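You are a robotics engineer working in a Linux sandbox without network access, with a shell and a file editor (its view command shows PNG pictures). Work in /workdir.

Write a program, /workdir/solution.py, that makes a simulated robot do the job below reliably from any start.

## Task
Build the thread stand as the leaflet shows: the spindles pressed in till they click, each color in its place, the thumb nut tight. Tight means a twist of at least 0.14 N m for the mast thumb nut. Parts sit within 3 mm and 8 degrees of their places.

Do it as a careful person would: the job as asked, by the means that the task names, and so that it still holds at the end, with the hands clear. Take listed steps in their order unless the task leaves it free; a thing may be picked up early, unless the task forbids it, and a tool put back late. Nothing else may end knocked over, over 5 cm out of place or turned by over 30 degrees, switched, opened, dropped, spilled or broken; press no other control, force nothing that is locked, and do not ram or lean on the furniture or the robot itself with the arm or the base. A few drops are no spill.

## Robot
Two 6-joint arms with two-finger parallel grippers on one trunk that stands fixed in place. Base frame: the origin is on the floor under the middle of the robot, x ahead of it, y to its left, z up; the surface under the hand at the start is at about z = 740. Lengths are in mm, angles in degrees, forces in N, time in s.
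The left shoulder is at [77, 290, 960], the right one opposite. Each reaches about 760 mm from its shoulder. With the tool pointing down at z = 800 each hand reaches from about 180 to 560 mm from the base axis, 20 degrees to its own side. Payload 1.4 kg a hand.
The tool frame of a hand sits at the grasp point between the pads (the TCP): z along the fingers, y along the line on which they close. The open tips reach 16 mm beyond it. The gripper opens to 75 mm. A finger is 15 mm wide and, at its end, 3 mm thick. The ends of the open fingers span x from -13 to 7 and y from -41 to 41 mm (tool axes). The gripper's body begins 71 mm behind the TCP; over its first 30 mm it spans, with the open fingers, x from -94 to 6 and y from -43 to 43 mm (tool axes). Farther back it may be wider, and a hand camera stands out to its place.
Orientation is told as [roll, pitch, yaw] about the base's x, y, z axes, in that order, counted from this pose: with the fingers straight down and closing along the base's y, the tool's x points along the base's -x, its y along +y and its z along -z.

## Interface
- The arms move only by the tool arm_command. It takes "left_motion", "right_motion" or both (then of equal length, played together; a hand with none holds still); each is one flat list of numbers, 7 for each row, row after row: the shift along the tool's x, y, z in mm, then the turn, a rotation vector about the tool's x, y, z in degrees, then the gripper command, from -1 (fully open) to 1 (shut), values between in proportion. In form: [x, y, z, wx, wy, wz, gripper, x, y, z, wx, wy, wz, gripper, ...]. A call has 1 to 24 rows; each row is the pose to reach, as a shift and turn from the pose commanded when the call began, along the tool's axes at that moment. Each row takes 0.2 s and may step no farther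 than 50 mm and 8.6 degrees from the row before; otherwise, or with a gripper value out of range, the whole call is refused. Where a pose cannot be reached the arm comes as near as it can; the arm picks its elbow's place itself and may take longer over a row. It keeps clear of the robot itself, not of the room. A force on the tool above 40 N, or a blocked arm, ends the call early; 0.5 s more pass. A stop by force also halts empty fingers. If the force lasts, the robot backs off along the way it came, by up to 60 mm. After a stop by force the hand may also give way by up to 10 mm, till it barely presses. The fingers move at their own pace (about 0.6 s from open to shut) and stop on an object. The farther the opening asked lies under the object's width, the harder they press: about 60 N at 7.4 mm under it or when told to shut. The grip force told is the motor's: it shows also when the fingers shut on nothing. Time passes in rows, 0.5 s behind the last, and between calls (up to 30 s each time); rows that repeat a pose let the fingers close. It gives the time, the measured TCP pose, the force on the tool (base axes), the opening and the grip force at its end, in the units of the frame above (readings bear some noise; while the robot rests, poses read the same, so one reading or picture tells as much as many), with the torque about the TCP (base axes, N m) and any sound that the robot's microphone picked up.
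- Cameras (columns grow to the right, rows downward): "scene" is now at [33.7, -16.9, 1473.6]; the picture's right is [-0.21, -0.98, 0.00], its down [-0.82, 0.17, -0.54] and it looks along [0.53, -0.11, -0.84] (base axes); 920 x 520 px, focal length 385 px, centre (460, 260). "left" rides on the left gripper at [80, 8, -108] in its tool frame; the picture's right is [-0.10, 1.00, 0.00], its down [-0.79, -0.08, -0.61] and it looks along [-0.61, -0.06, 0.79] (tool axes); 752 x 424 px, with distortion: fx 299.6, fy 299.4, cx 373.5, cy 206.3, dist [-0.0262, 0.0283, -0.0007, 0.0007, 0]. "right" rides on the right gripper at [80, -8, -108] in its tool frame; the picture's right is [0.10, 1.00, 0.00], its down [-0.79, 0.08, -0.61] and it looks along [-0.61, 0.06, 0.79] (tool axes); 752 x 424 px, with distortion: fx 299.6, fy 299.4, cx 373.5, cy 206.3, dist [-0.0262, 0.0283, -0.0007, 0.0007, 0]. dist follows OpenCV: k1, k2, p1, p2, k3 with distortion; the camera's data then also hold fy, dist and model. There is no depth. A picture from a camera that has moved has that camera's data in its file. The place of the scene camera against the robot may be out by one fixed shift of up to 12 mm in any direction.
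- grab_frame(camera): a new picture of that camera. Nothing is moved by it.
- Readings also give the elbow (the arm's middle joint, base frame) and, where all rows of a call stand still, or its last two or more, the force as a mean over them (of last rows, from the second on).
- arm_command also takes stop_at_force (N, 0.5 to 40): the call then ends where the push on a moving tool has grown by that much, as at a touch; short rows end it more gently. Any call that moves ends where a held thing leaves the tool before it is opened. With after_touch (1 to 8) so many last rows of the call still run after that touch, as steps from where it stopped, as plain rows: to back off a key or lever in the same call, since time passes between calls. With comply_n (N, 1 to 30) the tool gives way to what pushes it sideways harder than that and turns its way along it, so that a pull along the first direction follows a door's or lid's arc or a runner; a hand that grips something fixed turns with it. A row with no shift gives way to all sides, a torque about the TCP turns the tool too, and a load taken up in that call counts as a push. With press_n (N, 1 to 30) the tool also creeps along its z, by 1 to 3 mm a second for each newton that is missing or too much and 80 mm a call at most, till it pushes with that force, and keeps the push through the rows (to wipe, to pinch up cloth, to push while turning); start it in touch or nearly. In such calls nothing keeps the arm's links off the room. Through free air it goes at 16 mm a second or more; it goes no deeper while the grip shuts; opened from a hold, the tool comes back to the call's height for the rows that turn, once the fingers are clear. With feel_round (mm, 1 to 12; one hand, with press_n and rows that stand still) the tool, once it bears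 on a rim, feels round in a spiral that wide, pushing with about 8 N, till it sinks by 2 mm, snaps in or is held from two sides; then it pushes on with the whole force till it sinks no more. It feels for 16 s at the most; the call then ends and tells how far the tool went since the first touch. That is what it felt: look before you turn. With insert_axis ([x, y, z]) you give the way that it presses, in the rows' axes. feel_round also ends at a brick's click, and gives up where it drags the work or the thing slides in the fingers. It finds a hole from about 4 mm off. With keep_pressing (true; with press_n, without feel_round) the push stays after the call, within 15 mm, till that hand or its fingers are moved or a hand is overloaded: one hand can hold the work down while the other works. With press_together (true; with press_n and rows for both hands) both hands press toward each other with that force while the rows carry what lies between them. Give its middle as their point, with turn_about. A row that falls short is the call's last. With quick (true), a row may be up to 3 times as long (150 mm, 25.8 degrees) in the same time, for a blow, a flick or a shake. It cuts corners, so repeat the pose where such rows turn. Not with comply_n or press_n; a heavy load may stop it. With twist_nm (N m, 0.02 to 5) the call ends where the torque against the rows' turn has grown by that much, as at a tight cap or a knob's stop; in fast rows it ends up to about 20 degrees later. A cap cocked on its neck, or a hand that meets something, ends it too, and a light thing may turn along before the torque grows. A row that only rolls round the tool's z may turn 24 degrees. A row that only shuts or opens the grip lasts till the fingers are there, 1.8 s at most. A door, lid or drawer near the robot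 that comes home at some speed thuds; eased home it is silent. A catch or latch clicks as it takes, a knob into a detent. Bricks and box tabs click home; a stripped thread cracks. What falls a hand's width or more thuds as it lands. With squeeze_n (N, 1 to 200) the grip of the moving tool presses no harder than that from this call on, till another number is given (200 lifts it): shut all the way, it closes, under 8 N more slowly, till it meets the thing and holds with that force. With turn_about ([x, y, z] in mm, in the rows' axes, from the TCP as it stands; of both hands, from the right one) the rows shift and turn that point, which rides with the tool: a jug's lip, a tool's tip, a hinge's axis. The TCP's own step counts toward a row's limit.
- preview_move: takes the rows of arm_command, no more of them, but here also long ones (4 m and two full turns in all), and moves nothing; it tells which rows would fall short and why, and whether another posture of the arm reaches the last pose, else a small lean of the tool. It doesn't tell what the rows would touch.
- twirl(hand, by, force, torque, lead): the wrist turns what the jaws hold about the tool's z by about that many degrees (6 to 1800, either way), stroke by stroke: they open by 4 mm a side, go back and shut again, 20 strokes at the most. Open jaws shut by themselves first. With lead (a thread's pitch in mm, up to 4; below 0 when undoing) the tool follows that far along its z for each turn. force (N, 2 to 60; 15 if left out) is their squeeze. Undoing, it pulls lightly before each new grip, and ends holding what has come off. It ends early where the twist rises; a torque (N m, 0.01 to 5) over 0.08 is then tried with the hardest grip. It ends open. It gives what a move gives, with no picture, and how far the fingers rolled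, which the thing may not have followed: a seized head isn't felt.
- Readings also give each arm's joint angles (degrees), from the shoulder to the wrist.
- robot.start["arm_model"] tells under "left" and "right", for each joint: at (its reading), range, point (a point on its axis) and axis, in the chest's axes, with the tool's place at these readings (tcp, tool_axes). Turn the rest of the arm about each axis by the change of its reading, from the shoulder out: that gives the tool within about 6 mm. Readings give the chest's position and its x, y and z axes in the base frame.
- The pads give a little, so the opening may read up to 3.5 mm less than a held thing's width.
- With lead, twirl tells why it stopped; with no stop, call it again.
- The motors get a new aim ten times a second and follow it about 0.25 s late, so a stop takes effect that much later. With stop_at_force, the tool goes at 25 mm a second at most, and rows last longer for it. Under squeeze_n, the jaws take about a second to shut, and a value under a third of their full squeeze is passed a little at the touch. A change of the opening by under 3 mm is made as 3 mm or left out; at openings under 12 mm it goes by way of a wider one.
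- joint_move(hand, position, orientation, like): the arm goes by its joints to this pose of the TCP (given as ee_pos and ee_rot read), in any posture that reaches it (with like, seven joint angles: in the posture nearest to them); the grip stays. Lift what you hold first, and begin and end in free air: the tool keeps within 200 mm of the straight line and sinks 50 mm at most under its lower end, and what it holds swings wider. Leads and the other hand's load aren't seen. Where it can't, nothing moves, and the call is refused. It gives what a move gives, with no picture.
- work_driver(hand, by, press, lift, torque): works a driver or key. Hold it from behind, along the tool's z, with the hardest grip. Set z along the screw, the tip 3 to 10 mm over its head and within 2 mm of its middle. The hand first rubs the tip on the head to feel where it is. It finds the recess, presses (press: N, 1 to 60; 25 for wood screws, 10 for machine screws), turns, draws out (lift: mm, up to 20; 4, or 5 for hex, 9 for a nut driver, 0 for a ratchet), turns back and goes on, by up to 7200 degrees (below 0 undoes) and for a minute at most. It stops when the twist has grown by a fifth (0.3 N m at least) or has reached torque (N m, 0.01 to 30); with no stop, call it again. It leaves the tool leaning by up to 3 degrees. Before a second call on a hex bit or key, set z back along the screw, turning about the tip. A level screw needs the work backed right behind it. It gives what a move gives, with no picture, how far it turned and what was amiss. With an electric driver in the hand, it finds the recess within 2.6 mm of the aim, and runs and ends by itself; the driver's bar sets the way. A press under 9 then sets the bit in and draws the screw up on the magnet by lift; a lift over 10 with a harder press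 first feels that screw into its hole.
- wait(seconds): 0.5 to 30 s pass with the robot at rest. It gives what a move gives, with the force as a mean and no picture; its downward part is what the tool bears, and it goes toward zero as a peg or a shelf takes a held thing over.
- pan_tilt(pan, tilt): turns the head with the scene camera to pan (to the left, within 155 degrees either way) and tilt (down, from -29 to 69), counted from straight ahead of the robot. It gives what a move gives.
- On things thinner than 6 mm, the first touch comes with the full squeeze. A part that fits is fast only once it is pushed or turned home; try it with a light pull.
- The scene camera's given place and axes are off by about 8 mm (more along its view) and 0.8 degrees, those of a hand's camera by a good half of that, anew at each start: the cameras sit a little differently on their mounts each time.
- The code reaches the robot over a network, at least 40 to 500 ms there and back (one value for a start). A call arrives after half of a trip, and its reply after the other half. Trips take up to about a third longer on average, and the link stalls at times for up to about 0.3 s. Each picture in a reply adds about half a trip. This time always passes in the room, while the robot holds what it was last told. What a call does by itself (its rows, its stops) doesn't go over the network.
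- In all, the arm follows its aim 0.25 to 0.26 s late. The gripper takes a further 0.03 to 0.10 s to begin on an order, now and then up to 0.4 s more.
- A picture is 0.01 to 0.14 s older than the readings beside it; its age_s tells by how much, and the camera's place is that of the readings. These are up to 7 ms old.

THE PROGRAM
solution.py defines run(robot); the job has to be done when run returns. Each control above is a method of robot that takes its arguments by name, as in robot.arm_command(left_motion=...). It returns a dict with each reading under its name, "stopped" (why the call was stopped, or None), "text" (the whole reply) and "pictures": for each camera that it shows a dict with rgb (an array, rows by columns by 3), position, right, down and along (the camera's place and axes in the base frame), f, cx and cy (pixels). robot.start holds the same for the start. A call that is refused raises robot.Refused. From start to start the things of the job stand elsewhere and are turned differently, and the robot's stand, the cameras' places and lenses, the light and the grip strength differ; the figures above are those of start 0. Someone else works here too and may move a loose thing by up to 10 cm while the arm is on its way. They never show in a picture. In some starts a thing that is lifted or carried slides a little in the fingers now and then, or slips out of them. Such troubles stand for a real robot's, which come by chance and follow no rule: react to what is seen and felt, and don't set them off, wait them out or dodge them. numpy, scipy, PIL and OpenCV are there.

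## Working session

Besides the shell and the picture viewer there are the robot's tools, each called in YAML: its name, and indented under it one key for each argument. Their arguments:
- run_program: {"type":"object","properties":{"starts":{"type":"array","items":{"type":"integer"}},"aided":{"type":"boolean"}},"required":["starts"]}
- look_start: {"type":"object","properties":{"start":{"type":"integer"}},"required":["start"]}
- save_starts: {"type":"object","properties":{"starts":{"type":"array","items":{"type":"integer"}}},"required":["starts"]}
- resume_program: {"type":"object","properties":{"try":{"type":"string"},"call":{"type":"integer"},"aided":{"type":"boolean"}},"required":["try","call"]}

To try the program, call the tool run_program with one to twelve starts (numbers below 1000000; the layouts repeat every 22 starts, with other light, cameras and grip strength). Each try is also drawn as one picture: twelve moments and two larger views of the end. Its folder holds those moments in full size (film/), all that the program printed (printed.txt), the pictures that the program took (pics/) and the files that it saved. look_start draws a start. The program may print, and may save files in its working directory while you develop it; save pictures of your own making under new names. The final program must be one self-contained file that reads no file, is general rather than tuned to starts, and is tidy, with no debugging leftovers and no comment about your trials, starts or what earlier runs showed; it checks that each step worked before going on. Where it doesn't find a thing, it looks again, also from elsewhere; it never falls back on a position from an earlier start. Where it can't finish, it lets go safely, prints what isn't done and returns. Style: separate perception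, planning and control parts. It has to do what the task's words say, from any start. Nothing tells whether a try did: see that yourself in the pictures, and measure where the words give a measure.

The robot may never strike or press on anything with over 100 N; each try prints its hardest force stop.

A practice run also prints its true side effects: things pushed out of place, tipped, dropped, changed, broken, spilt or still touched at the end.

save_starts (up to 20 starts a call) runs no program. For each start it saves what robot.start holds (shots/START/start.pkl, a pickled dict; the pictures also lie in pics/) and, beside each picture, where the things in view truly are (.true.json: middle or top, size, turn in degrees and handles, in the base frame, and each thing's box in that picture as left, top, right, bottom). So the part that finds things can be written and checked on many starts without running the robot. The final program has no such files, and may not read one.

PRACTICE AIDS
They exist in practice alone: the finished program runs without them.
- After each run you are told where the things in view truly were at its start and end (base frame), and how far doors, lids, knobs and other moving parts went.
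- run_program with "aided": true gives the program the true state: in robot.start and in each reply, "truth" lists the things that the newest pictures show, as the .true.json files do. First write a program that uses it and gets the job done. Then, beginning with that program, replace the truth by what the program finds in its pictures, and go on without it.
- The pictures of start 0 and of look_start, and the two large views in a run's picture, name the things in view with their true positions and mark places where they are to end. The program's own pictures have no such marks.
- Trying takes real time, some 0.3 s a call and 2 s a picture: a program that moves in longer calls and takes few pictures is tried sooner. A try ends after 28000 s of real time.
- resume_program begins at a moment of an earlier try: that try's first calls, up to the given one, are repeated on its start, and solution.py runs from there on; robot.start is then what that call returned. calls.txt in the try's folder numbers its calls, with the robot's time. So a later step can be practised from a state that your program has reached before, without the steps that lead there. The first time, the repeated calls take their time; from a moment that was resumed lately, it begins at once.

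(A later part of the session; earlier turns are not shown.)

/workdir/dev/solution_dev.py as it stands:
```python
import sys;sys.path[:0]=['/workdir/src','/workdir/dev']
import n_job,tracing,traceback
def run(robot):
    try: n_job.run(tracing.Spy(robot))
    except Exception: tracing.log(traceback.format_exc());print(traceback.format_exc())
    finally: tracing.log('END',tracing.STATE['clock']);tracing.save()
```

run_program:
  starts: [122,123,124,125,126,127,128,129,130,131]

```text
start 122: the program ran to its end; ended at 1687 s after 715 calls; force stops 0; side effects: none; picture: runs/054_start122/film.png
truly, at the start (base frame, mm): cone holder middle [566.0, 285.0, 765.0], turned -12.0 degrees; red thread cone middle [377.0, 120.0, 769.0], turned -10.0 degrees; cone holder middle [531.0, 463.0, 754.0], turned 47.0 degrees; yellow thread cone middle [611.0, -264.0, 780.0], turned 107.0 degrees; cone holder middle [391.0, 372.0, 754.0], turned -38.0 degrees; blue thread cone middle [538.0, -266.0, 780.0], turned -72.0 degrees; square mast middle [638.0, 264.0, 765.0], turned 46.0 degrees; guide bar middle [627.0, -120.0, 763.0], turned -90.0 degrees; wound bobbin middle [628.0, 105.0, 757.0], turned -90.0 degrees; spindle middle [473.0, 332.0, 797.0], turned -90.0 degrees; spindle middle [473.0, 290.0, 797.0], turned -90.0 degrees; spindle middle [473.0, 248.0, 797.0], turned -90.0 degrees; mast thumb nut middle [430.0, -180.0, 758.0], turned -59.0 degrees; jar sealer middle [365.0, 880.0, 970.0], turned 0.0 degrees; yellow t-shirt middle [660.0, -406.0, 768.0], its own corners (two of the hem, then the upper outer ends) [[597.0, -388.0, 742.0], [625.0, -475.0, 742.0], [656.0, -502.0, 741.0], [616.0, -324.0, 741.0]], the middle of its top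 edge [760.0, -427.0, 742.0], 20% lying open; canning lid middle [580.0, 780.0, 951.0], turned -10.0 degrees
truly, at the end (base frame, mm): cone holder middle [478.0, 6.0, 788.0], turned -46.0 degrees; red thread cone middle [478.0, 155.0, 807.0], turned 0.0 degrees; cone holder middle [477.0, 155.0, 788.0], turned 12.0 degrees; yellow thread cone middle [477.0, 82.0, 807.0], turned 138.0 degrees; cone holder middle [477.0, 81.0, 788.0], turned -78.0 degrees; blue thread cone middle [477.0, 6.0, 807.0], turned -32.0 degrees; square mast middle [542.0, 80.0, 866.0], turned 1.0 degrees; guide bar middle [512.0, 80.0, 955.0], turned -90.0 degrees; wound bobbin middle [542.0, 0.0, 779.0], turned -91.0 degrees; spindle middle [478.0, 155.0, 799.0], turned -109.0 degrees; spindle middle [478.0, 80.0, 799.0], turned -110.0 degrees; spindle middle [478.0, 5.0, 799.0], turned -119.0 degrees; mast thumb nut middle [542.0, 80.0, 966.0], turned -148.0 degrees
The thread stand is built.

start 123: the program ran to its end; ended at 1850 s after 766 calls; force stops 0; side effects: none; picture: runs/054_start123/film.png
truly, at the start (base frame, mm): cone holder middle [488.0, 368.0, 754.0], turned -175.0 degrees; red thread cone middle [340.0, -406.0, 759.0], turned -57.0 degrees; cone holder middle [610.0, 314.0, 765.0], turned -179.0 degrees; yellow thread cone middle [586.0, -351.0, 780.0], turned 28.0 degrees; cone holder middle [696.0, 94.0, 754.0], turned -76.0 degrees; blue thread cone middle [327.0, -194.0, 759.0], turned 91.0 degrees; square mast middle [588.0, 165.0, 765.0], turned 48.0 degrees; guide bar middle [577.0, -220.0, 763.0], turned -90.0 degrees; wound bobbin middle [324.0, 89.0, 746.0], turned 42.0 degrees; spindle middle [423.0, 232.0, 797.0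], turned -90.0 degrees; spindle middle [423.0, 190.0, 797.0], turned -90.0 degrees; spindle middle [423.0, 148.0, 797.0], turned -90.0 degrees; mast thumb nut middle [340.0, 10.0, 747.0], turned 62.0 degrees; thread stand base middle [454.0, -20.0, 771.0], turned -90.0 degrees; thread stand parts board middle [508.0, -20.0, 753.0], turned -90.0 degrees; jar sealer middle [315.0, 780.0, 970.0], turned 0.0 degrees
truly, at the end (base frame, mm): red thread cone middle [427.0, 54.0, 807.0], turned -23.0 degrees; cone holder middle [428.0, -19.0, 788.0], turned 151.0 degrees; yellow thread cone middle [427.0, -18.0, 807.0], turned 68.0 degrees; cone holder middle [427.0, -94.0, 788.0], turned -87.0 degrees; blue thread cone middle [427.0, -93.0, 807.0], turned -45.0 degrees; square mast middle [492.0, -19.0, 866.0], turned -93.0 degrees; guide bar middle [461.0, -19.0, 955.0], turned -90.0 degrees; wound bobbin middle [492.0, -99.0, 779.0], turned 62.0 degrees; spindle middle [428.0, 56.0, 799.0], turned -120.0 degrees; spindle middle [428.0, -19.0, 799.0], turned -110.0 degrees; spindle middle [428.0, -94.0, 799.0], turned -111.0 degrees; mast thumb nut middle [492.0, -19.0, 966.0], turned -51.0 degrees; jar sealer middle [315.0, 780.0, 970.0], turned 0.0 degrees; canning lid middle [530.0, 680.0, 951.0], turned -10.0 degrees; new plum jam jar middle [530.0, 680.0, 896.0], turned -10.0 degrees
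truly, parts that move: jar sealer head slides from 0 (shut) to 36 (open) mm: 0.2 at the start, 0.2 to 0.2 on the way, 0.2 at the end; jar sealer pump slides from 0 (shut) to 40 (open) mm: -0 at the start, -0 to -0 on the way, -0 at the end
Trouble: the thumb nut slipped out of the right hand.
The thread stand is built.

start 124: the program ran to its end; ended at 1927 s after 805 calls; force stops 0; side effects: none; picture: runs/054_start124/film.png
truly, at the start (base frame, mm): cone holder middle [519.0, 179.0, 765.0], turned 6.0 degrees; red thread cone middle [531.0, -505.0, 774.0], turned 171.0 degrees; cone holder middle [698.0, 59.0, 762.0], turned 148.0 degrees; yellow thread cone middle [481.0, -272.0, 780.0], turned -172.0 degrees; cone holder middle [563.0, 103.0, 765.0], turned 12.0 degrees; blue thread cone middle [398.0, -271.0, 769.0], turned -174.0 degrees; square mast middle [638.0, 64.0, 765.0], turned 45.0 degrees; guide bar middle [627.0, -320.0, 763.0], turned -90.0 degrees; wound bobbin middle [375.0, -192.0, 746.0], turned -2.0 degrees; spindle middle [473.0, 132.0, 797.0], turned -90.0 degrees; spindle middle [473.0, 90.0, 797.0], turned -90.0 degrees; spindle middle [473.0, 48.0, 797.0], turned -90.0 degrees; mast thumb nut middle [414.0, -404.0, 754.0], turned 93.0 degrees; jar sealer middle [365.0, 680.0, 970.0], turned 0.0 degrees; jar sealer pump middle [435.0, 700.0, 996.0], slid to -0.0 (shut 0.0, open 40.0); thread stand base middle [504.0, -120.0, 771.0], turned -90.0 degrees
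truly, at the end (base frame, mm): cone holder middle [478.0, -120.0, 788.0], turned 2.0 degrees; red thread cone middle [477.0, -44.0, 807.0], turned -109.0 degrees; cone holder middle [478.0, -45.0, 788.0], turned 93.0 degrees; yellow thread cone middle [478.0, -119.0, 807.0], turned -152.0 degrees; cone holder middle [478.0, -195.0, 788.0], turned -23.0 degrees; blue thread cone middle [479.0, -195.0, 807.0], turned -164.0 degrees; square mast middle [542.0, -120.0, 866.0], turned 0.0 degrees; guide bar middle [512.0, -121.0, 955.0], turned -90.0 degrees; wound bobbin middle [542.0, -201.0, 779.0], turned -2.0 degrees; spindle middle [479.0, -45.0, 799.0], turned -122.0 degrees; spindle middle [478.0, -120.0, 799.0], turned -100.0 degrees; spindle middle [478.0, -195.0, 799.0], turned -122.0 degrees; mast thumb nut middle [542.0, -121.0, 966.0], turned -12.0 degrees; jar sealer head middle [320.0, 671.0, 1027.0], slid to 0.2 (shut 0.0, open 36.0); jar sealer middle [365.0, 680.0, 970.0], turned 0.0 degrees; jar sealer pump middle [435.0, 700.0, 996.0], slid to -0.0 (shut 0.0, open 40.0)
truly, parts that move: jar sealer pump slides from 0 (shut) to 40 (open) mm: -0 at the start, -0 to -0 on the way, -0 at the end; jar sealer head slides from 0 (shut) to 36 (open) mm: 0.2 at the start, 0.2 to 0.2 on the way, 0.2 at the end
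The thread stand is built.

start 125: the program ran to its end; ended at 1842 s after 811 calls; force stops 0; side effects: none; picture: runs/054_start125/film.png
truly, at the start (base frame, mm): cone holder middle [682.0, 164.0, 765.0], turned -101.0 degrees; red thread cone middle [375.0, -219.0, 769.0], turned -3.0 degrees; cone holder middle [434.0, 201.0, 765.0], turned -65.0 degrees; yellow thread cone middle [537.0, -307.0, 780.0], turned -20.0 degrees; cone holder middle [558.0, 277.0, 754.0], turned -163.0 degrees; blue thread cone middle [381.0, -317.0, 769.0], turned -16.0 degrees; square mast middle [638.0, 64.0, 765.0], turned 45.0 degrees; guide bar middle [627.0, -320.0, 763.0], turned -90.0 degrees; wound bobbin middle [370.0, -69.0, 746.0], turned -37.0 degrees; spindle middle [473.0, 132.0, 797.0], turned -90.0 degrees; spindle middle [473.0, 90.0, 797.0], turned -90.0 degrees; spindle middle [473.0, 48.0, 797.0], turned -90.0 degrees; mast thumb nut middle [465.0, -319.0, 758.0], turned -148.0 degrees; jar sealer head middle [320.0, 671.0, 1027.0], slid to 0.2 (shut 0.0, open 36.0); thread stand base middle [504.0, -120.0, 771.0], turned -90.0 degrees; jar sealer middle [365.0, 680.0, 970.0], turned 0.0 degrees
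truly, at the end (base frame, mm): cone holder middle [478.0, -195.0, 788.0], turned -112.0 degrees; red thread cone middle [480.0, -45.0, 807.0], turned -116.0 degrees; cone holder middle [478.0, -120.0, 788.0], turned -83.0 degrees; yellow thread cone middle [479.0, -121.0, 807.0], turned 0.0 degrees; cone holder middle [479.0, -45.0, 788.0], turned 147.0 degrees; blue thread cone middle [478.0, -195.0, 807.0], turned 3.0 degrees; square mast middle [542.0, -120.0, 866.0], turned -3.0 degrees; guide bar middle [511.0, -119.0, 955.0], turned -92.0 degrees; wound bobbin middle [542.0, -199.0, 779.0], turned -67.0 degrees; spindle middle [478.0, -45.0, 799.0], turned -121.0 degrees; spindle middle [478.0, -120.0, 799.0], turned -99.0 degrees; spindle middle [478.0, -195.0, 799.0], turned -126.0 degrees; mast thumb nut middle [542.0, -120.0, 966.0], turned 131.0 degrees; jar sealer head middle [320.0, 671.0, 1027.0], slid to 0.2 (shut 0.0, open 36.0); jar sealer middle [365.0, 680.0, 970.0], turned 0.0 degrees; canning lid middle [580.0, 580.0, 951.0], turned -10.0 degrees
truly, parts that move: jar sealer head slides from 0 (shut) to 36 (open) mm: 0.2 at the start, 0.2 to 0.2 on the way, 0.2 at the end; jar sealer pump slides from 0 (shut) to 40 (open) mm: -0 at the start, -0 to -0 on the way, -0 at the end
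Trouble: the red cone slipped out of the right hand.
The thread stand is built.

start 126: the program ran to its end; ended at 1708 s after 727 calls; force stops 0; side effects: none; picture: runs/054_start126/film.png
truly, at the start (base frame, mm): cone holder middle [403.0, 292.0, 754.0], turned 104.0 degrees; red thread cone middle [377.0, -223.0, 769.0], turned -41.0 degrees; cone holder middle [391.0, 130.0, 754.0], turned 125.0 degrees; yellow thread cone middle [516.0, -427.0, 759.0], turned 24.0 degrees; cone holder middle [744.0, -73.0, 754.0], turned 110.0 degrees; blue thread cone middle [459.0, -182.0, 780.0], turned -130.0 degrees; square mast middle [638.0, 165.0, 765.0], turned 43.0 degrees; guide bar middle [627.0, -220.0, 763.0], turned -90.0 degrees; wound bobbin middle [537.0, -242.0, 757.0], turned 57.0 degrees; spindle middle [473.0, 232.0, 797.0], turned -90.0 degrees; spindle middle [473.0, 190.0, 797.0], turned -90.0 degrees; spindle middle [473.0, 148.0, 797.0], turned -90.0 degrees; mast thumb nut middle [430.0, -287.0, 758.0], turned -88.0 degrees; jar sealer middle [365.0, 780.0, 970.0], turned 0.0 degrees; jar sealer pump middle [435.0, 800.0, 996.0], slid to -0.0 (shut 0.0, open 40.0); canning lid middle [580.0, 680.0, 951.0], turned -10.0 degrees
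truly, at the end (base frame, mm): red thread cone middle [478.0, 55.0, 807.0], turned -1.0 degrees; cone holder middle [477.0, -19.0, 788.0], turned 128.0 degrees; yellow thread cone middle [477.0, -19.0, 807.0], turned 35.0 degrees; cone holder middle [477.0, -94.0, 788.0], turned 113.0 degrees; blue thread cone middle [477.0, -95.0, 807.0], turned -120.0 degrees; square mast middle [541.0, -19.0, 866.0], turned -2.0 degrees; guide bar middle [511.0, -19.0, 955.0], turned -90.0 degrees; wound bobbin middle [542.0, -98.0, 779.0], turned 56.0 degrees; spindle middle [477.0, 56.0, 799.0], turned -110.0 degrees; spindle middle [477.0, -19.0, 799.0], turned -110.0 degrees; spindle middle [477.0, -94.0, 799.0], turned -121.0 degrees; mast thumb nut middle [541.0, -19.0, 966.0], turned -162.0 degrees; jar sealer middle [365.0, 780.0, 970.0], turned 0.0 degrees; canning lid middle [580.0, 680.0, 951.0], turned -10.0 degrees
truly, parts that move: jar sealer pump slides from 0 (shut) to 40 (open) mm: -0 at the start, -0 to -0 on the way, -0 at the end; jar sealer head slides from 0 (shut) to 36 (open) mm: 0.2 at the start, 0.2 to 0.2 on the way, 0.2 at the end
The thread stand is built.

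start 127: the program ran to its end; ended at 1605 s after 730 calls; force stops 0; side effects: none; picture: runs/054_start127/film.png
truly, at the start (base frame, mm): cone holder middle [533.0, 242.0, 765.0], turned -118.0 degrees; red thread cone middle [378.0, 123.0, 769.0], turned -127.0 degrees; cone holder middle [710.0, 224.0, 754.0], turned 53.0 degrees; yellow thread cone middle [547.0, -259.0, 780.0], turned 79.0 degrees; cone holder middle [417.0, 233.0, 762.0], turned 55.0 degrees; blue thread cone middle [466.0, -191.0, 780.0], turned 82.0 degrees; square mast middle [638.0, 264.0, 765.0], turned 44.0 degrees; guide bar middle [627.0, -120.0, 763.0], turned -90.0 degrees; wound bobbin middle [628.0, 105.0, 757.0], turned -90.0 degrees; spindle middle [473.0, 332.0, 797.0], turned -90.0 degrees; spindle middle [473.0, 290.0, 797.0], turned -90.0 degrees; spindle middle [473.0, 248.0, 797.0], turned -90.0 degrees; mast thumb nut middle [401.0, -34.0, 747.0], turned -148.0 degrees; thread stand base middle [505.0, 80.0, 771.0], turned -90.0 degrees; thread stand parts board middle [558.0, 80.0, 753.0], turned -90.0 degrees
truly, at the end (base frame, mm): cone holder middle [478.0, 156.0, 788.0], turned -118.0 degrees; red thread cone middle [479.0, 156.0, 807.0], turned -118.0 degrees; cone holder middle [476.0, 5.0, 788.0], turned 41.0 degrees; yellow thread cone middle [478.0, 80.0, 807.0], turned 98.0 degrees; cone holder middle [477.0, 80.0, 788.0], turned 87.0 degrees; blue thread cone middle [475.0, 5.0, 807.0], turned 102.0 degrees; square mast middle [541.0, 80.0, 866.0], turned -3.0 degrees; guide bar middle [511.0, 82.0, 955.0], turned -93.0 degrees; wound bobbin middle [540.0, 0.0, 779.0], turned -92.0 degrees; spindle middle [478.0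, 156.0, 799.0], turned -110.0 degrees; spindle middle [477.0, 81.0, 799.0], turned -109.0 degrees; spindle middle [476.0, 6.0, 799.0], turned -120.0 degrees; mast thumb nut middle [541.0, 80.0, 966.0], turned 129.0 degrees
The thread stand is built.

start 128: the program ran to its end; ended at 1772 s after 772 calls; force stops 0; side effects: none; picture: runs/054_start128/film.png
truly, at the start (base frame, mm): cone holder middle [544.0, 239.0, 765.0], turned 37.0 degrees; red thread cone middle [491.0, -285.0, 780.0], turned -21.0 degrees; cone holder middle [735.0, -178.0, 754.0], turned -49.0 degrees; yellow thread cone middle [514.0, -471.0, 780.0], turned -25.0 degrees; cone holder middle [589.0, 126.0, 765.0], turned 115.0 degrees; blue thread cone middle [393.0, -225.0, 769.0], turned -156.0 degrees; square mast middle [638.0, 64.0, 765.0], turned 44.0 degrees; guide bar middle [627.0, -320.0, 763.0], turned -90.0 degrees; wound bobbin middle [628.0, -95.0, 757.0], turned -90.0 degrees; spindle middle [473.0, 132.0, 797.0], turned -90.0 degrees; spindle middle [473.0, 90.0, 797.0], turned -90.0 degrees; spindle middle [473.0, 48.0, 797.0], turned -90.0 degrees; mast thumb nut middle [407.0, -103.0, 747.0], turned -24.0 degrees; thread stand base middle [504.0, -120.0, 771.0], turned -90.0 degrees; thread stand parts board middle [558.0, -120.0, 753.0], turned -90.0 degrees
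truly, at the end (base frame, mm): cone holder middle [478.0, -44.0, 788.0], turned -4.0 degrees; red thread cone middle [477.0, -45.0, 807.0], turned 19.0 degrees; cone holder middle [478.0, -195.0, 788.0], turned -70.0 degrees; yellow thread cone middle [477.0, -119.0, 807.0], turned 15.0 degrees; cone holder middle [478.0, -119.0, 788.0], turned 106.0 degrees; blue thread cone middle [478.0, -195.0, 807.0], turned -146.0 degrees; square mast middle [542.0, -120.0, 866.0], turned -90.0 degrees; guide bar middle [512.0, -121.0, 955.0], turned -89.0 degrees; wound bobbin middle [542.0, -200.0, 779.0], turned -99.0 degrees; spindle middle [478.0, -45.0, 799.0], turned -120.0 degrees; spindle middle [478.0, -120.0, 799.0], turned -99.0 degrees; spindle middle [478.0, -195.0, 799.0], turned -121.0 degrees; mast thumb nut middle [542.0, -120.0, 966.0], turned -133.0 degrees; jar sealer middle [365.0, 680.0, 970.0], turned 0.0 degrees; jar sealer pump middle [435.0, 700.0, 996.0], slid to -0.0 (shut 0.0, open 40.0); canning lid middle [580.0, 580.0, 951.0], turned -10.0 degrees
truly, parts that move: jar sealer pump slides from 0 (shut) to 40 (open) mm: -0 at the start, -0 to -0 on the way, -0 at the end; jar sealer head slides from 0 (shut) to 36 (open) mm: 0.2 at the start, 0.2 to 0.2 on the way, 0.2 at the end
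The thread stand is built.

start 129: the program ran to its end; ended at 2211 s after 826 calls; force stops 0; side effects: none; picture: runs/054_start129/film.png
truly, at the start (base frame, mm): cone holder middle [510.0, 255.0, 761.0], turned -133.0 degrees; red thread cone middle [485.0, -267.0, 780.0], turned -8.0 degrees; cone holder middle [612.0, 251.0, 762.0], turned 136.0 degrees; yellow thread cone middle [452.0, -449.0, 780.0], turned 88.0 degrees; cone holder middle [727.0, 114.0, 754.0], turned -94.0 degrees; blue thread cone middle [394.0, -231.0, 769.0], turned 143.0 degrees; square mast middle [638.0, 64.0, 765.0], turned 43.0 degrees; guide bar middle [627.0, -320.0, 763.0], turned -90.0 degrees; wound bobbin middle [628.0, -95.0, 757.0], turned -90.0 degrees; spindle middle [473.0, 132.0, 797.0], turned -90.0 degrees; spindle middle [473.0, 90.0, 797.0], turned -90.0 degrees; spindle middle [473.0, 48.0, 797.0], turned -90.0 degrees; mast thumb nut middle [514.0, -343.0, 758.0], turned 133.0 degrees; thread stand base middle [504.0, -120.0, 771.0], turned -90.0 degrees; thread stand parts board middle [558.0, -120.0, 753.0], turned -90.0 degrees
truly, at the end (base frame, mm): cone holder middle [478.0, -120.0, 788.0], turned -174.0 degrees; red thread cone middle [477.0, -45.0, 807.0], turned 21.0 degrees; cone holder middle [477.0, -194.0, 788.0], turned 95.0 degrees; yellow thread cone middle [477.0, -120.0, 807.0], turned 138.0 degrees; cone holder middle [478.0, -45.0, 788.0], turned -131.0 degrees; blue thread cone middle [478.0, -194.0, 807.0], turned 153.0 degrees; square mast middle [542.0, -120.0, 866.0], turned 0.0 degrees; guide bar middle [512.0, -120.0, 955.0], turned -90.0 degrees; wound bobbin middle [542.0, -200.0, 779.0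], turned -99.0 degrees; spindle middle [478.0, -45.0, 799.0], turned -121.0 degrees; spindle middle [478.0, -120.0, 799.0], turned -100.0 degrees; spindle middle [478.0, -195.0, 799.0], turned -122.0 degrees; mast thumb nut middle [542.0, -120.0, 966.0], turned 47.0 degrees; jar sealer head middle [320.0, 671.0, 1027.0], slid to 0.2 (shut 0.0, open 36.0); jar sealer middle [365.0, 680.0, 970.0], turned 0.0 degrees; jar sealer pump middle [435.0, 700.0, 996.0], slid to -0.0 (shut 0.0, open 40.0)
truly, parts that move: jar sealer head slides from 0 (shut) to 36 (open) mm: 0.2 at the start, 0.2 to 0.2 on the way, 0.2 at the end; jar sealer pump slides from 0 (shut) to 40 (open) mm: -0 at the start, -0 to -0 on the way, -0 at the end
Trouble: the mast doesn't sit in its place.
Trouble: the cone holder isn't where it was.
The thread stand is built.

start 130: the program ran to its end; ended at 1706 s after 743 calls; force stops 0; side effects: none; picture: runs/054_start130/film.png
truly, at the start (base frame, mm): cone holder middle [683.0, 125.0, 754.0], turned -2.0 degrees; red thread cone middle [382.0, -398.0, 780.0], turned 149.0 degrees; cone holder middle [586.0, 283.0, 765.0], turned 175.0 degrees; yellow thread cone middle [349.0, -203.0, 769.0], turned 85.0 degrees; cone holder middle [420.0, 267.0, 765.0], turned -51.0 degrees; blue thread cone middle [402.0, -287.0, 780.0], turned 139.0 degrees; square mast middle [588.0, 115.0, 765.0], turned 43.0 degrees; guide bar middle [577.0, -270.0, 763.0], turned -90.0 degrees; wound bobbin middle [369.0, -57.0, 751.0], turned -161.0 degrees; spindle middle [423.0, 182.0, 797.0], turned -90.0 degrees; spindle middle [423.0, 140.0, 797.0], turned -90.0 degrees; spindle middle [423.0, 98.0, 797.0], turned -90.0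 degrees; mast thumb nut middle [578.0, -115.0, 758.0], turned -90.0 degrees; thread stand base middle [454.0, -70.0, 771.0], turned -90.0 degrees; thread stand parts board middle [508.0, -70.0, 753.0], turned -90.0 degrees; jar sealer middle [315.0, 730.0, 970.0], turned 0.0 degrees
truly, at the end (base frame, mm): cone holder middle [424.0, -147.0, 788.0], turned -11.0 degrees; red thread cone middle [427.0, 3.0, 807.0], turned -143.0 degrees; cone holder middle [427.0, 3.0, 788.0], turned 135.0 degrees; yellow thread cone middle [426.0, -72.0, 807.0], turned 74.0 degrees; cone holder middle [426.0, -71.0, 788.0], turned -133.0 degrees; blue thread cone middle [425.0, -147.0, 807.0], turned 167.0 degrees; square mast middle [490.0, -73.0, 866.0], turned -91.0 degrees; guide bar middle [459.0, -73.0, 955.0], turned -90.0 degrees; wound bobbin middle [488.0, -153.0, 779.0], turned 68.0 degrees; spindle middle [427.0, 4.0, 799.0], turned -131.0 degrees; spindle middle [426.0, -71.0, 799.0], turned -101.0 degrees; spindle middle [424.0, -146.0, 799.0], turned -121.0 degrees; mast thumb nut middle [490.0, -73.0, 966.0], turned 115.0 degrees; jar sealer middle [315.0, 730.0, 970.0], turned 0.0 degrees; canning lid middle [530.0, 630.0, 951.0], turned -10.0 degrees; new plum jam jar middle [530.0, 630.0, 896.0], turned -10.0 degrees
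truly, parts that move: jar sealer pump slides from 0 (shut) to 40 (open) mm: -0 at the start, -0 to -0 on the way, -0 at the end; jar sealer head slides from 0 (shut) to 36 (open) mm: 0.2 at the start, 0.2 to 0.2 on the way, 0.2 at the end
The thread stand is built.

start 131: the program ran to its end; ended at 2038 s after 829 calls; force stops 0; side effects: none; picture: runs/054_start131/film.png
truly, at the start (base frame, mm): cone holder middle [705.0, 193.0, 760.0], turned 0.0 degrees; red thread cone middle [371.0, -291.0, 759.0], turned 69.0 degrees; cone holder middle [561.0, 269.0, 765.0], turned -134.0 degrees; yellow thread cone middle [380.0, -228.0, 759.0], turned 74.0 degrees; cone holder middle [748.0, -134.0, 754.0], turned 38.0 degrees; blue thread cone middle [464.0, -476.0, 769.0], turned 166.0 degrees; square mast middle [638.0, 114.0, 765.0], turned 46.0 degrees; guide bar middle [627.0, -270.0, 763.0], turned -90.0 degrees; wound bobbin middle [361.0, -197.0, 746.0], turned -42.0 degrees; spindle middle [473.0, 182.0, 797.0], turned -90.0 degrees; spindle middle [473.0, 140.0, 797.0], turned -90.0 degrees; spindle middle [473.0, 98.0, 797.0], turned -90.0 degrees; mast thumb nut middle [383.0, 19.0, 747.0], turned -62.0 degrees; thread stand base middle [504.0, -70.0, 771.0], turned -90.0 degrees; thread stand parts board middle [558.0, -70.0, 753.0], turned -90.0 degrees; yellow t-shirt middle [660.0, -556.0, 768.0], its own corners (two of the hem, then the upper outer ends) [[597.0, -538.0, 742.0], [625.0, -625.0, 742.0], [656.0, -652.0, 741.0], [616.0, -474.0, 741.0]], the middle of its top edge [759.0, -577.0, 742.0], 20% lying open
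truly, at the end (base frame, mm): cone holder middle [478.0, -70.0, 788.0], turned -18.0 degrees; red thread cone middle [477.0, 4.0, 807.0], turned 44.0 degrees; cone holder middle [478.0, 5.0, 788.0], turned -164.0 degrees; yellow thread cone middle [478.0, -71.0, 807.0], turned 44.0 degrees; cone holder middle [479.0, -145.0, 788.0], turned 50.0 degrees; blue thread cone middle [478.0, -144.0, 807.0], turned -154.0 degrees; square mast middle [543.0, -70.0, 866.0], turned 0.0 degrees; guide bar middle [512.0, -70.0, 955.0], turned -89.0 degrees; wound bobbin middle [542.0, -150.0, 779.0], turned -62.0 degrees; spindle middle [479.0, 5.0, 799.0], turned -120.0 degrees; spindle middle [478.0, -70.0, 799.0], turned -99.0 degrees; spindle middle [478.0, -145.0, 799.0], turned -121.0 degrees; mast thumb nut middle [543.0, -70.0, 966.0], turned 152.0 degrees; jar sealer head middle [320.0, 721.0, 1027.0], slid to 0.2 (shut 0.0, open 36.0); jar sealer middle [365.0, 730.0, 970.0], turned 0.0 degrees; canning lid middle [580.0, 630.0, 951.0], turned -10.0 degrees
truly, parts that move: jar sealer head slides from 0 (shut) to 36 (open) mm: 0.2 at the start, 0.2 to 0.2 on the way, 0.2 at the end; jar sealer pump slides from 0 (shut) to 40 (open) mm: -0 at the start, -0 to -0 on the way, -0 at the end
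The thread stand is built.
```

View /workdir/runs/054_start130/film.png

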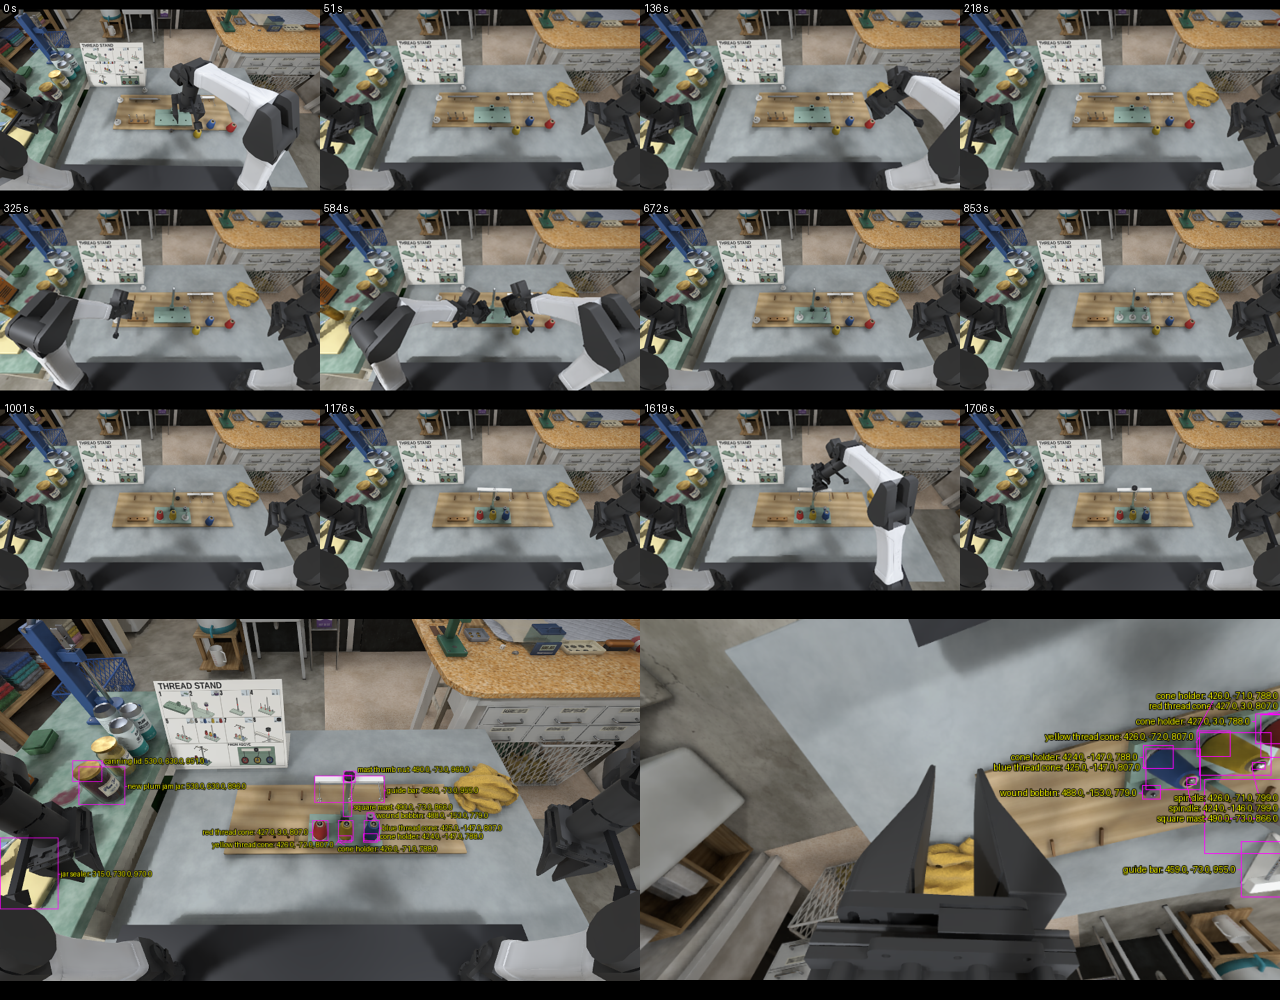

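```bash
cd /workdir; ls runs/054_start130 runs/054_start130/film; tail -32 runs/054_start130/calls.txt | cut -c1-260
```

```text
runs/054_start130:
calls.txt
film
film.png
pics
printed.txt
solution.py

runs/054_start130/film:
00_0s.png
01_51s.png
02_136s.png
03_218s.png
04_325s.png
05_584s.png
06_672s.png
07_853s.png
08_1001s.png
09_1176s.png
10_1619s.png
11_1706s.png
712 1625.8 s joint_move
713 1629.0 s arm_command
714 1629.2 s grab_frame
715 1637.0 s arm_command
716 1641.9 s arm_command
717 1642.1 s grab_frame
718 1645.8 s arm_command
719 1646.6 s joint_move
720 1648.3 s arm_command
721 1648.5 s grab_frame
722 1653.4 s arm_command
723 1656.9 s arm_command
724 1658.2 s arm_command
725 1660.9 s arm_command
726 1661.1 s grab_frame
727 1664.8 s arm_command
728 1665.0 s grab_frame
729 1668.1 s arm_command
730 1669.2 s arm_command
731 1671.8 s arm_command
732 1673.3 s arm_command
733 1677.0 s arm_command
734 1677.2 s grab_frame
735 1683.6 s arm_command
736 1685.3 s arm_command
737 1685.5 s grab_frame
738 1688.8 s arm_command
739 1694.1 s arm_command
740 1697.8 s arm_command
741 1699.5 s arm_command
742 1699.7 s grab_frame
743 1705.9 s arm_command
```

```bash
cd /workdir && for d in runs/053_start*; do grep " stroke" $d/log.txt | tail -2 | cut -c1-170; done; cp dev/solution_dev.py solution.py
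```

```text
#824   stroke 32 True turned -13 dz -2.2 M [ 0.03 -0.01  0.08] w 26.9
#829   stroke 32 True turned -1 dz -3.7 M [-0.05  0.05  0.11] w 26.4
#797   stroke 44 False turned -24 dz -2.4 M [-0.05  0.02  0.19] w 26.4
#802   stroke 50 True turned -1 dz 0.9 M [-0.03  0.09  0.11] w 26.2
#701   stroke 32 False turned -24 dz -0.3 M [-0.06 -0.01  0.16] w 26.7
#705   stroke 32 True turned -2 dz 2.1 M [0.09 0.04 0.11] w 26.1
#745   stroke 32 True turned -11 dz -1.4 M [-0.01 -0.06  0.01] w 26.6
#749   stroke 32 True turned -2 dz 0.6 M [0.   0.05 0.07] w 27.0
#792   stroke 50 False turned -24 dz -0.1 M [-0.09  0.03  0.16] w 26.6
#797   stroke 60 True turned -10 dz -1.8 M [0.08 0.06 0.07] w 26.6
#673   stroke 32 False turned -24 dz -1.7 M [0.   0.01 0.32] w 26.4
#677   stroke 32 True turned -2 dz 0.7 M [0.02 0.11 0.14] w 26.6
#792   stroke 32 False turned -23 dz -2.8 M [0.   0.   0.34] w 26.1
#797   stroke 32 True turned -2 dz 0.4 M [0.01 0.04 0.07] w 26.7
#743   stroke 32 False turned -24 dz -1.6 M [-0.05  0.    0.15] w 26.6
#747   stroke 32 True turned -1 dz -1.3 M [-0.02  0.11  0.11] w 26.3
#692   stroke 32 False turned -24 dz -1.2 M [0.06 0.05 0.32] w 26.1
#696   stroke 32 True turned -3 dz 0.5 M [0.07 0.06 0.08] w 26.7
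#967   stroke 32 True turned -21 dz -0.2 M [0.06 0.08 0.17] w 26.2
#971   stroke 32 True turned -2 dz 0.6 M [-0.01  0.06  0.15] w 26.9
#814   stroke 32 False turned -23 dz -2.7 M [0.   0.05 0.18] w 26.4
#818   stroke 32 True turned -2 dz -0.8 M [-0.06  0.07  0.07] w 26.4
#821   stroke 32 False turned -23 dz -2.1 M [0.08 0.   0.44] w 26.2
#826   stroke 32 True turned -4 dz -2.6 M [0.08 0.06 0.12] w 26.9
```

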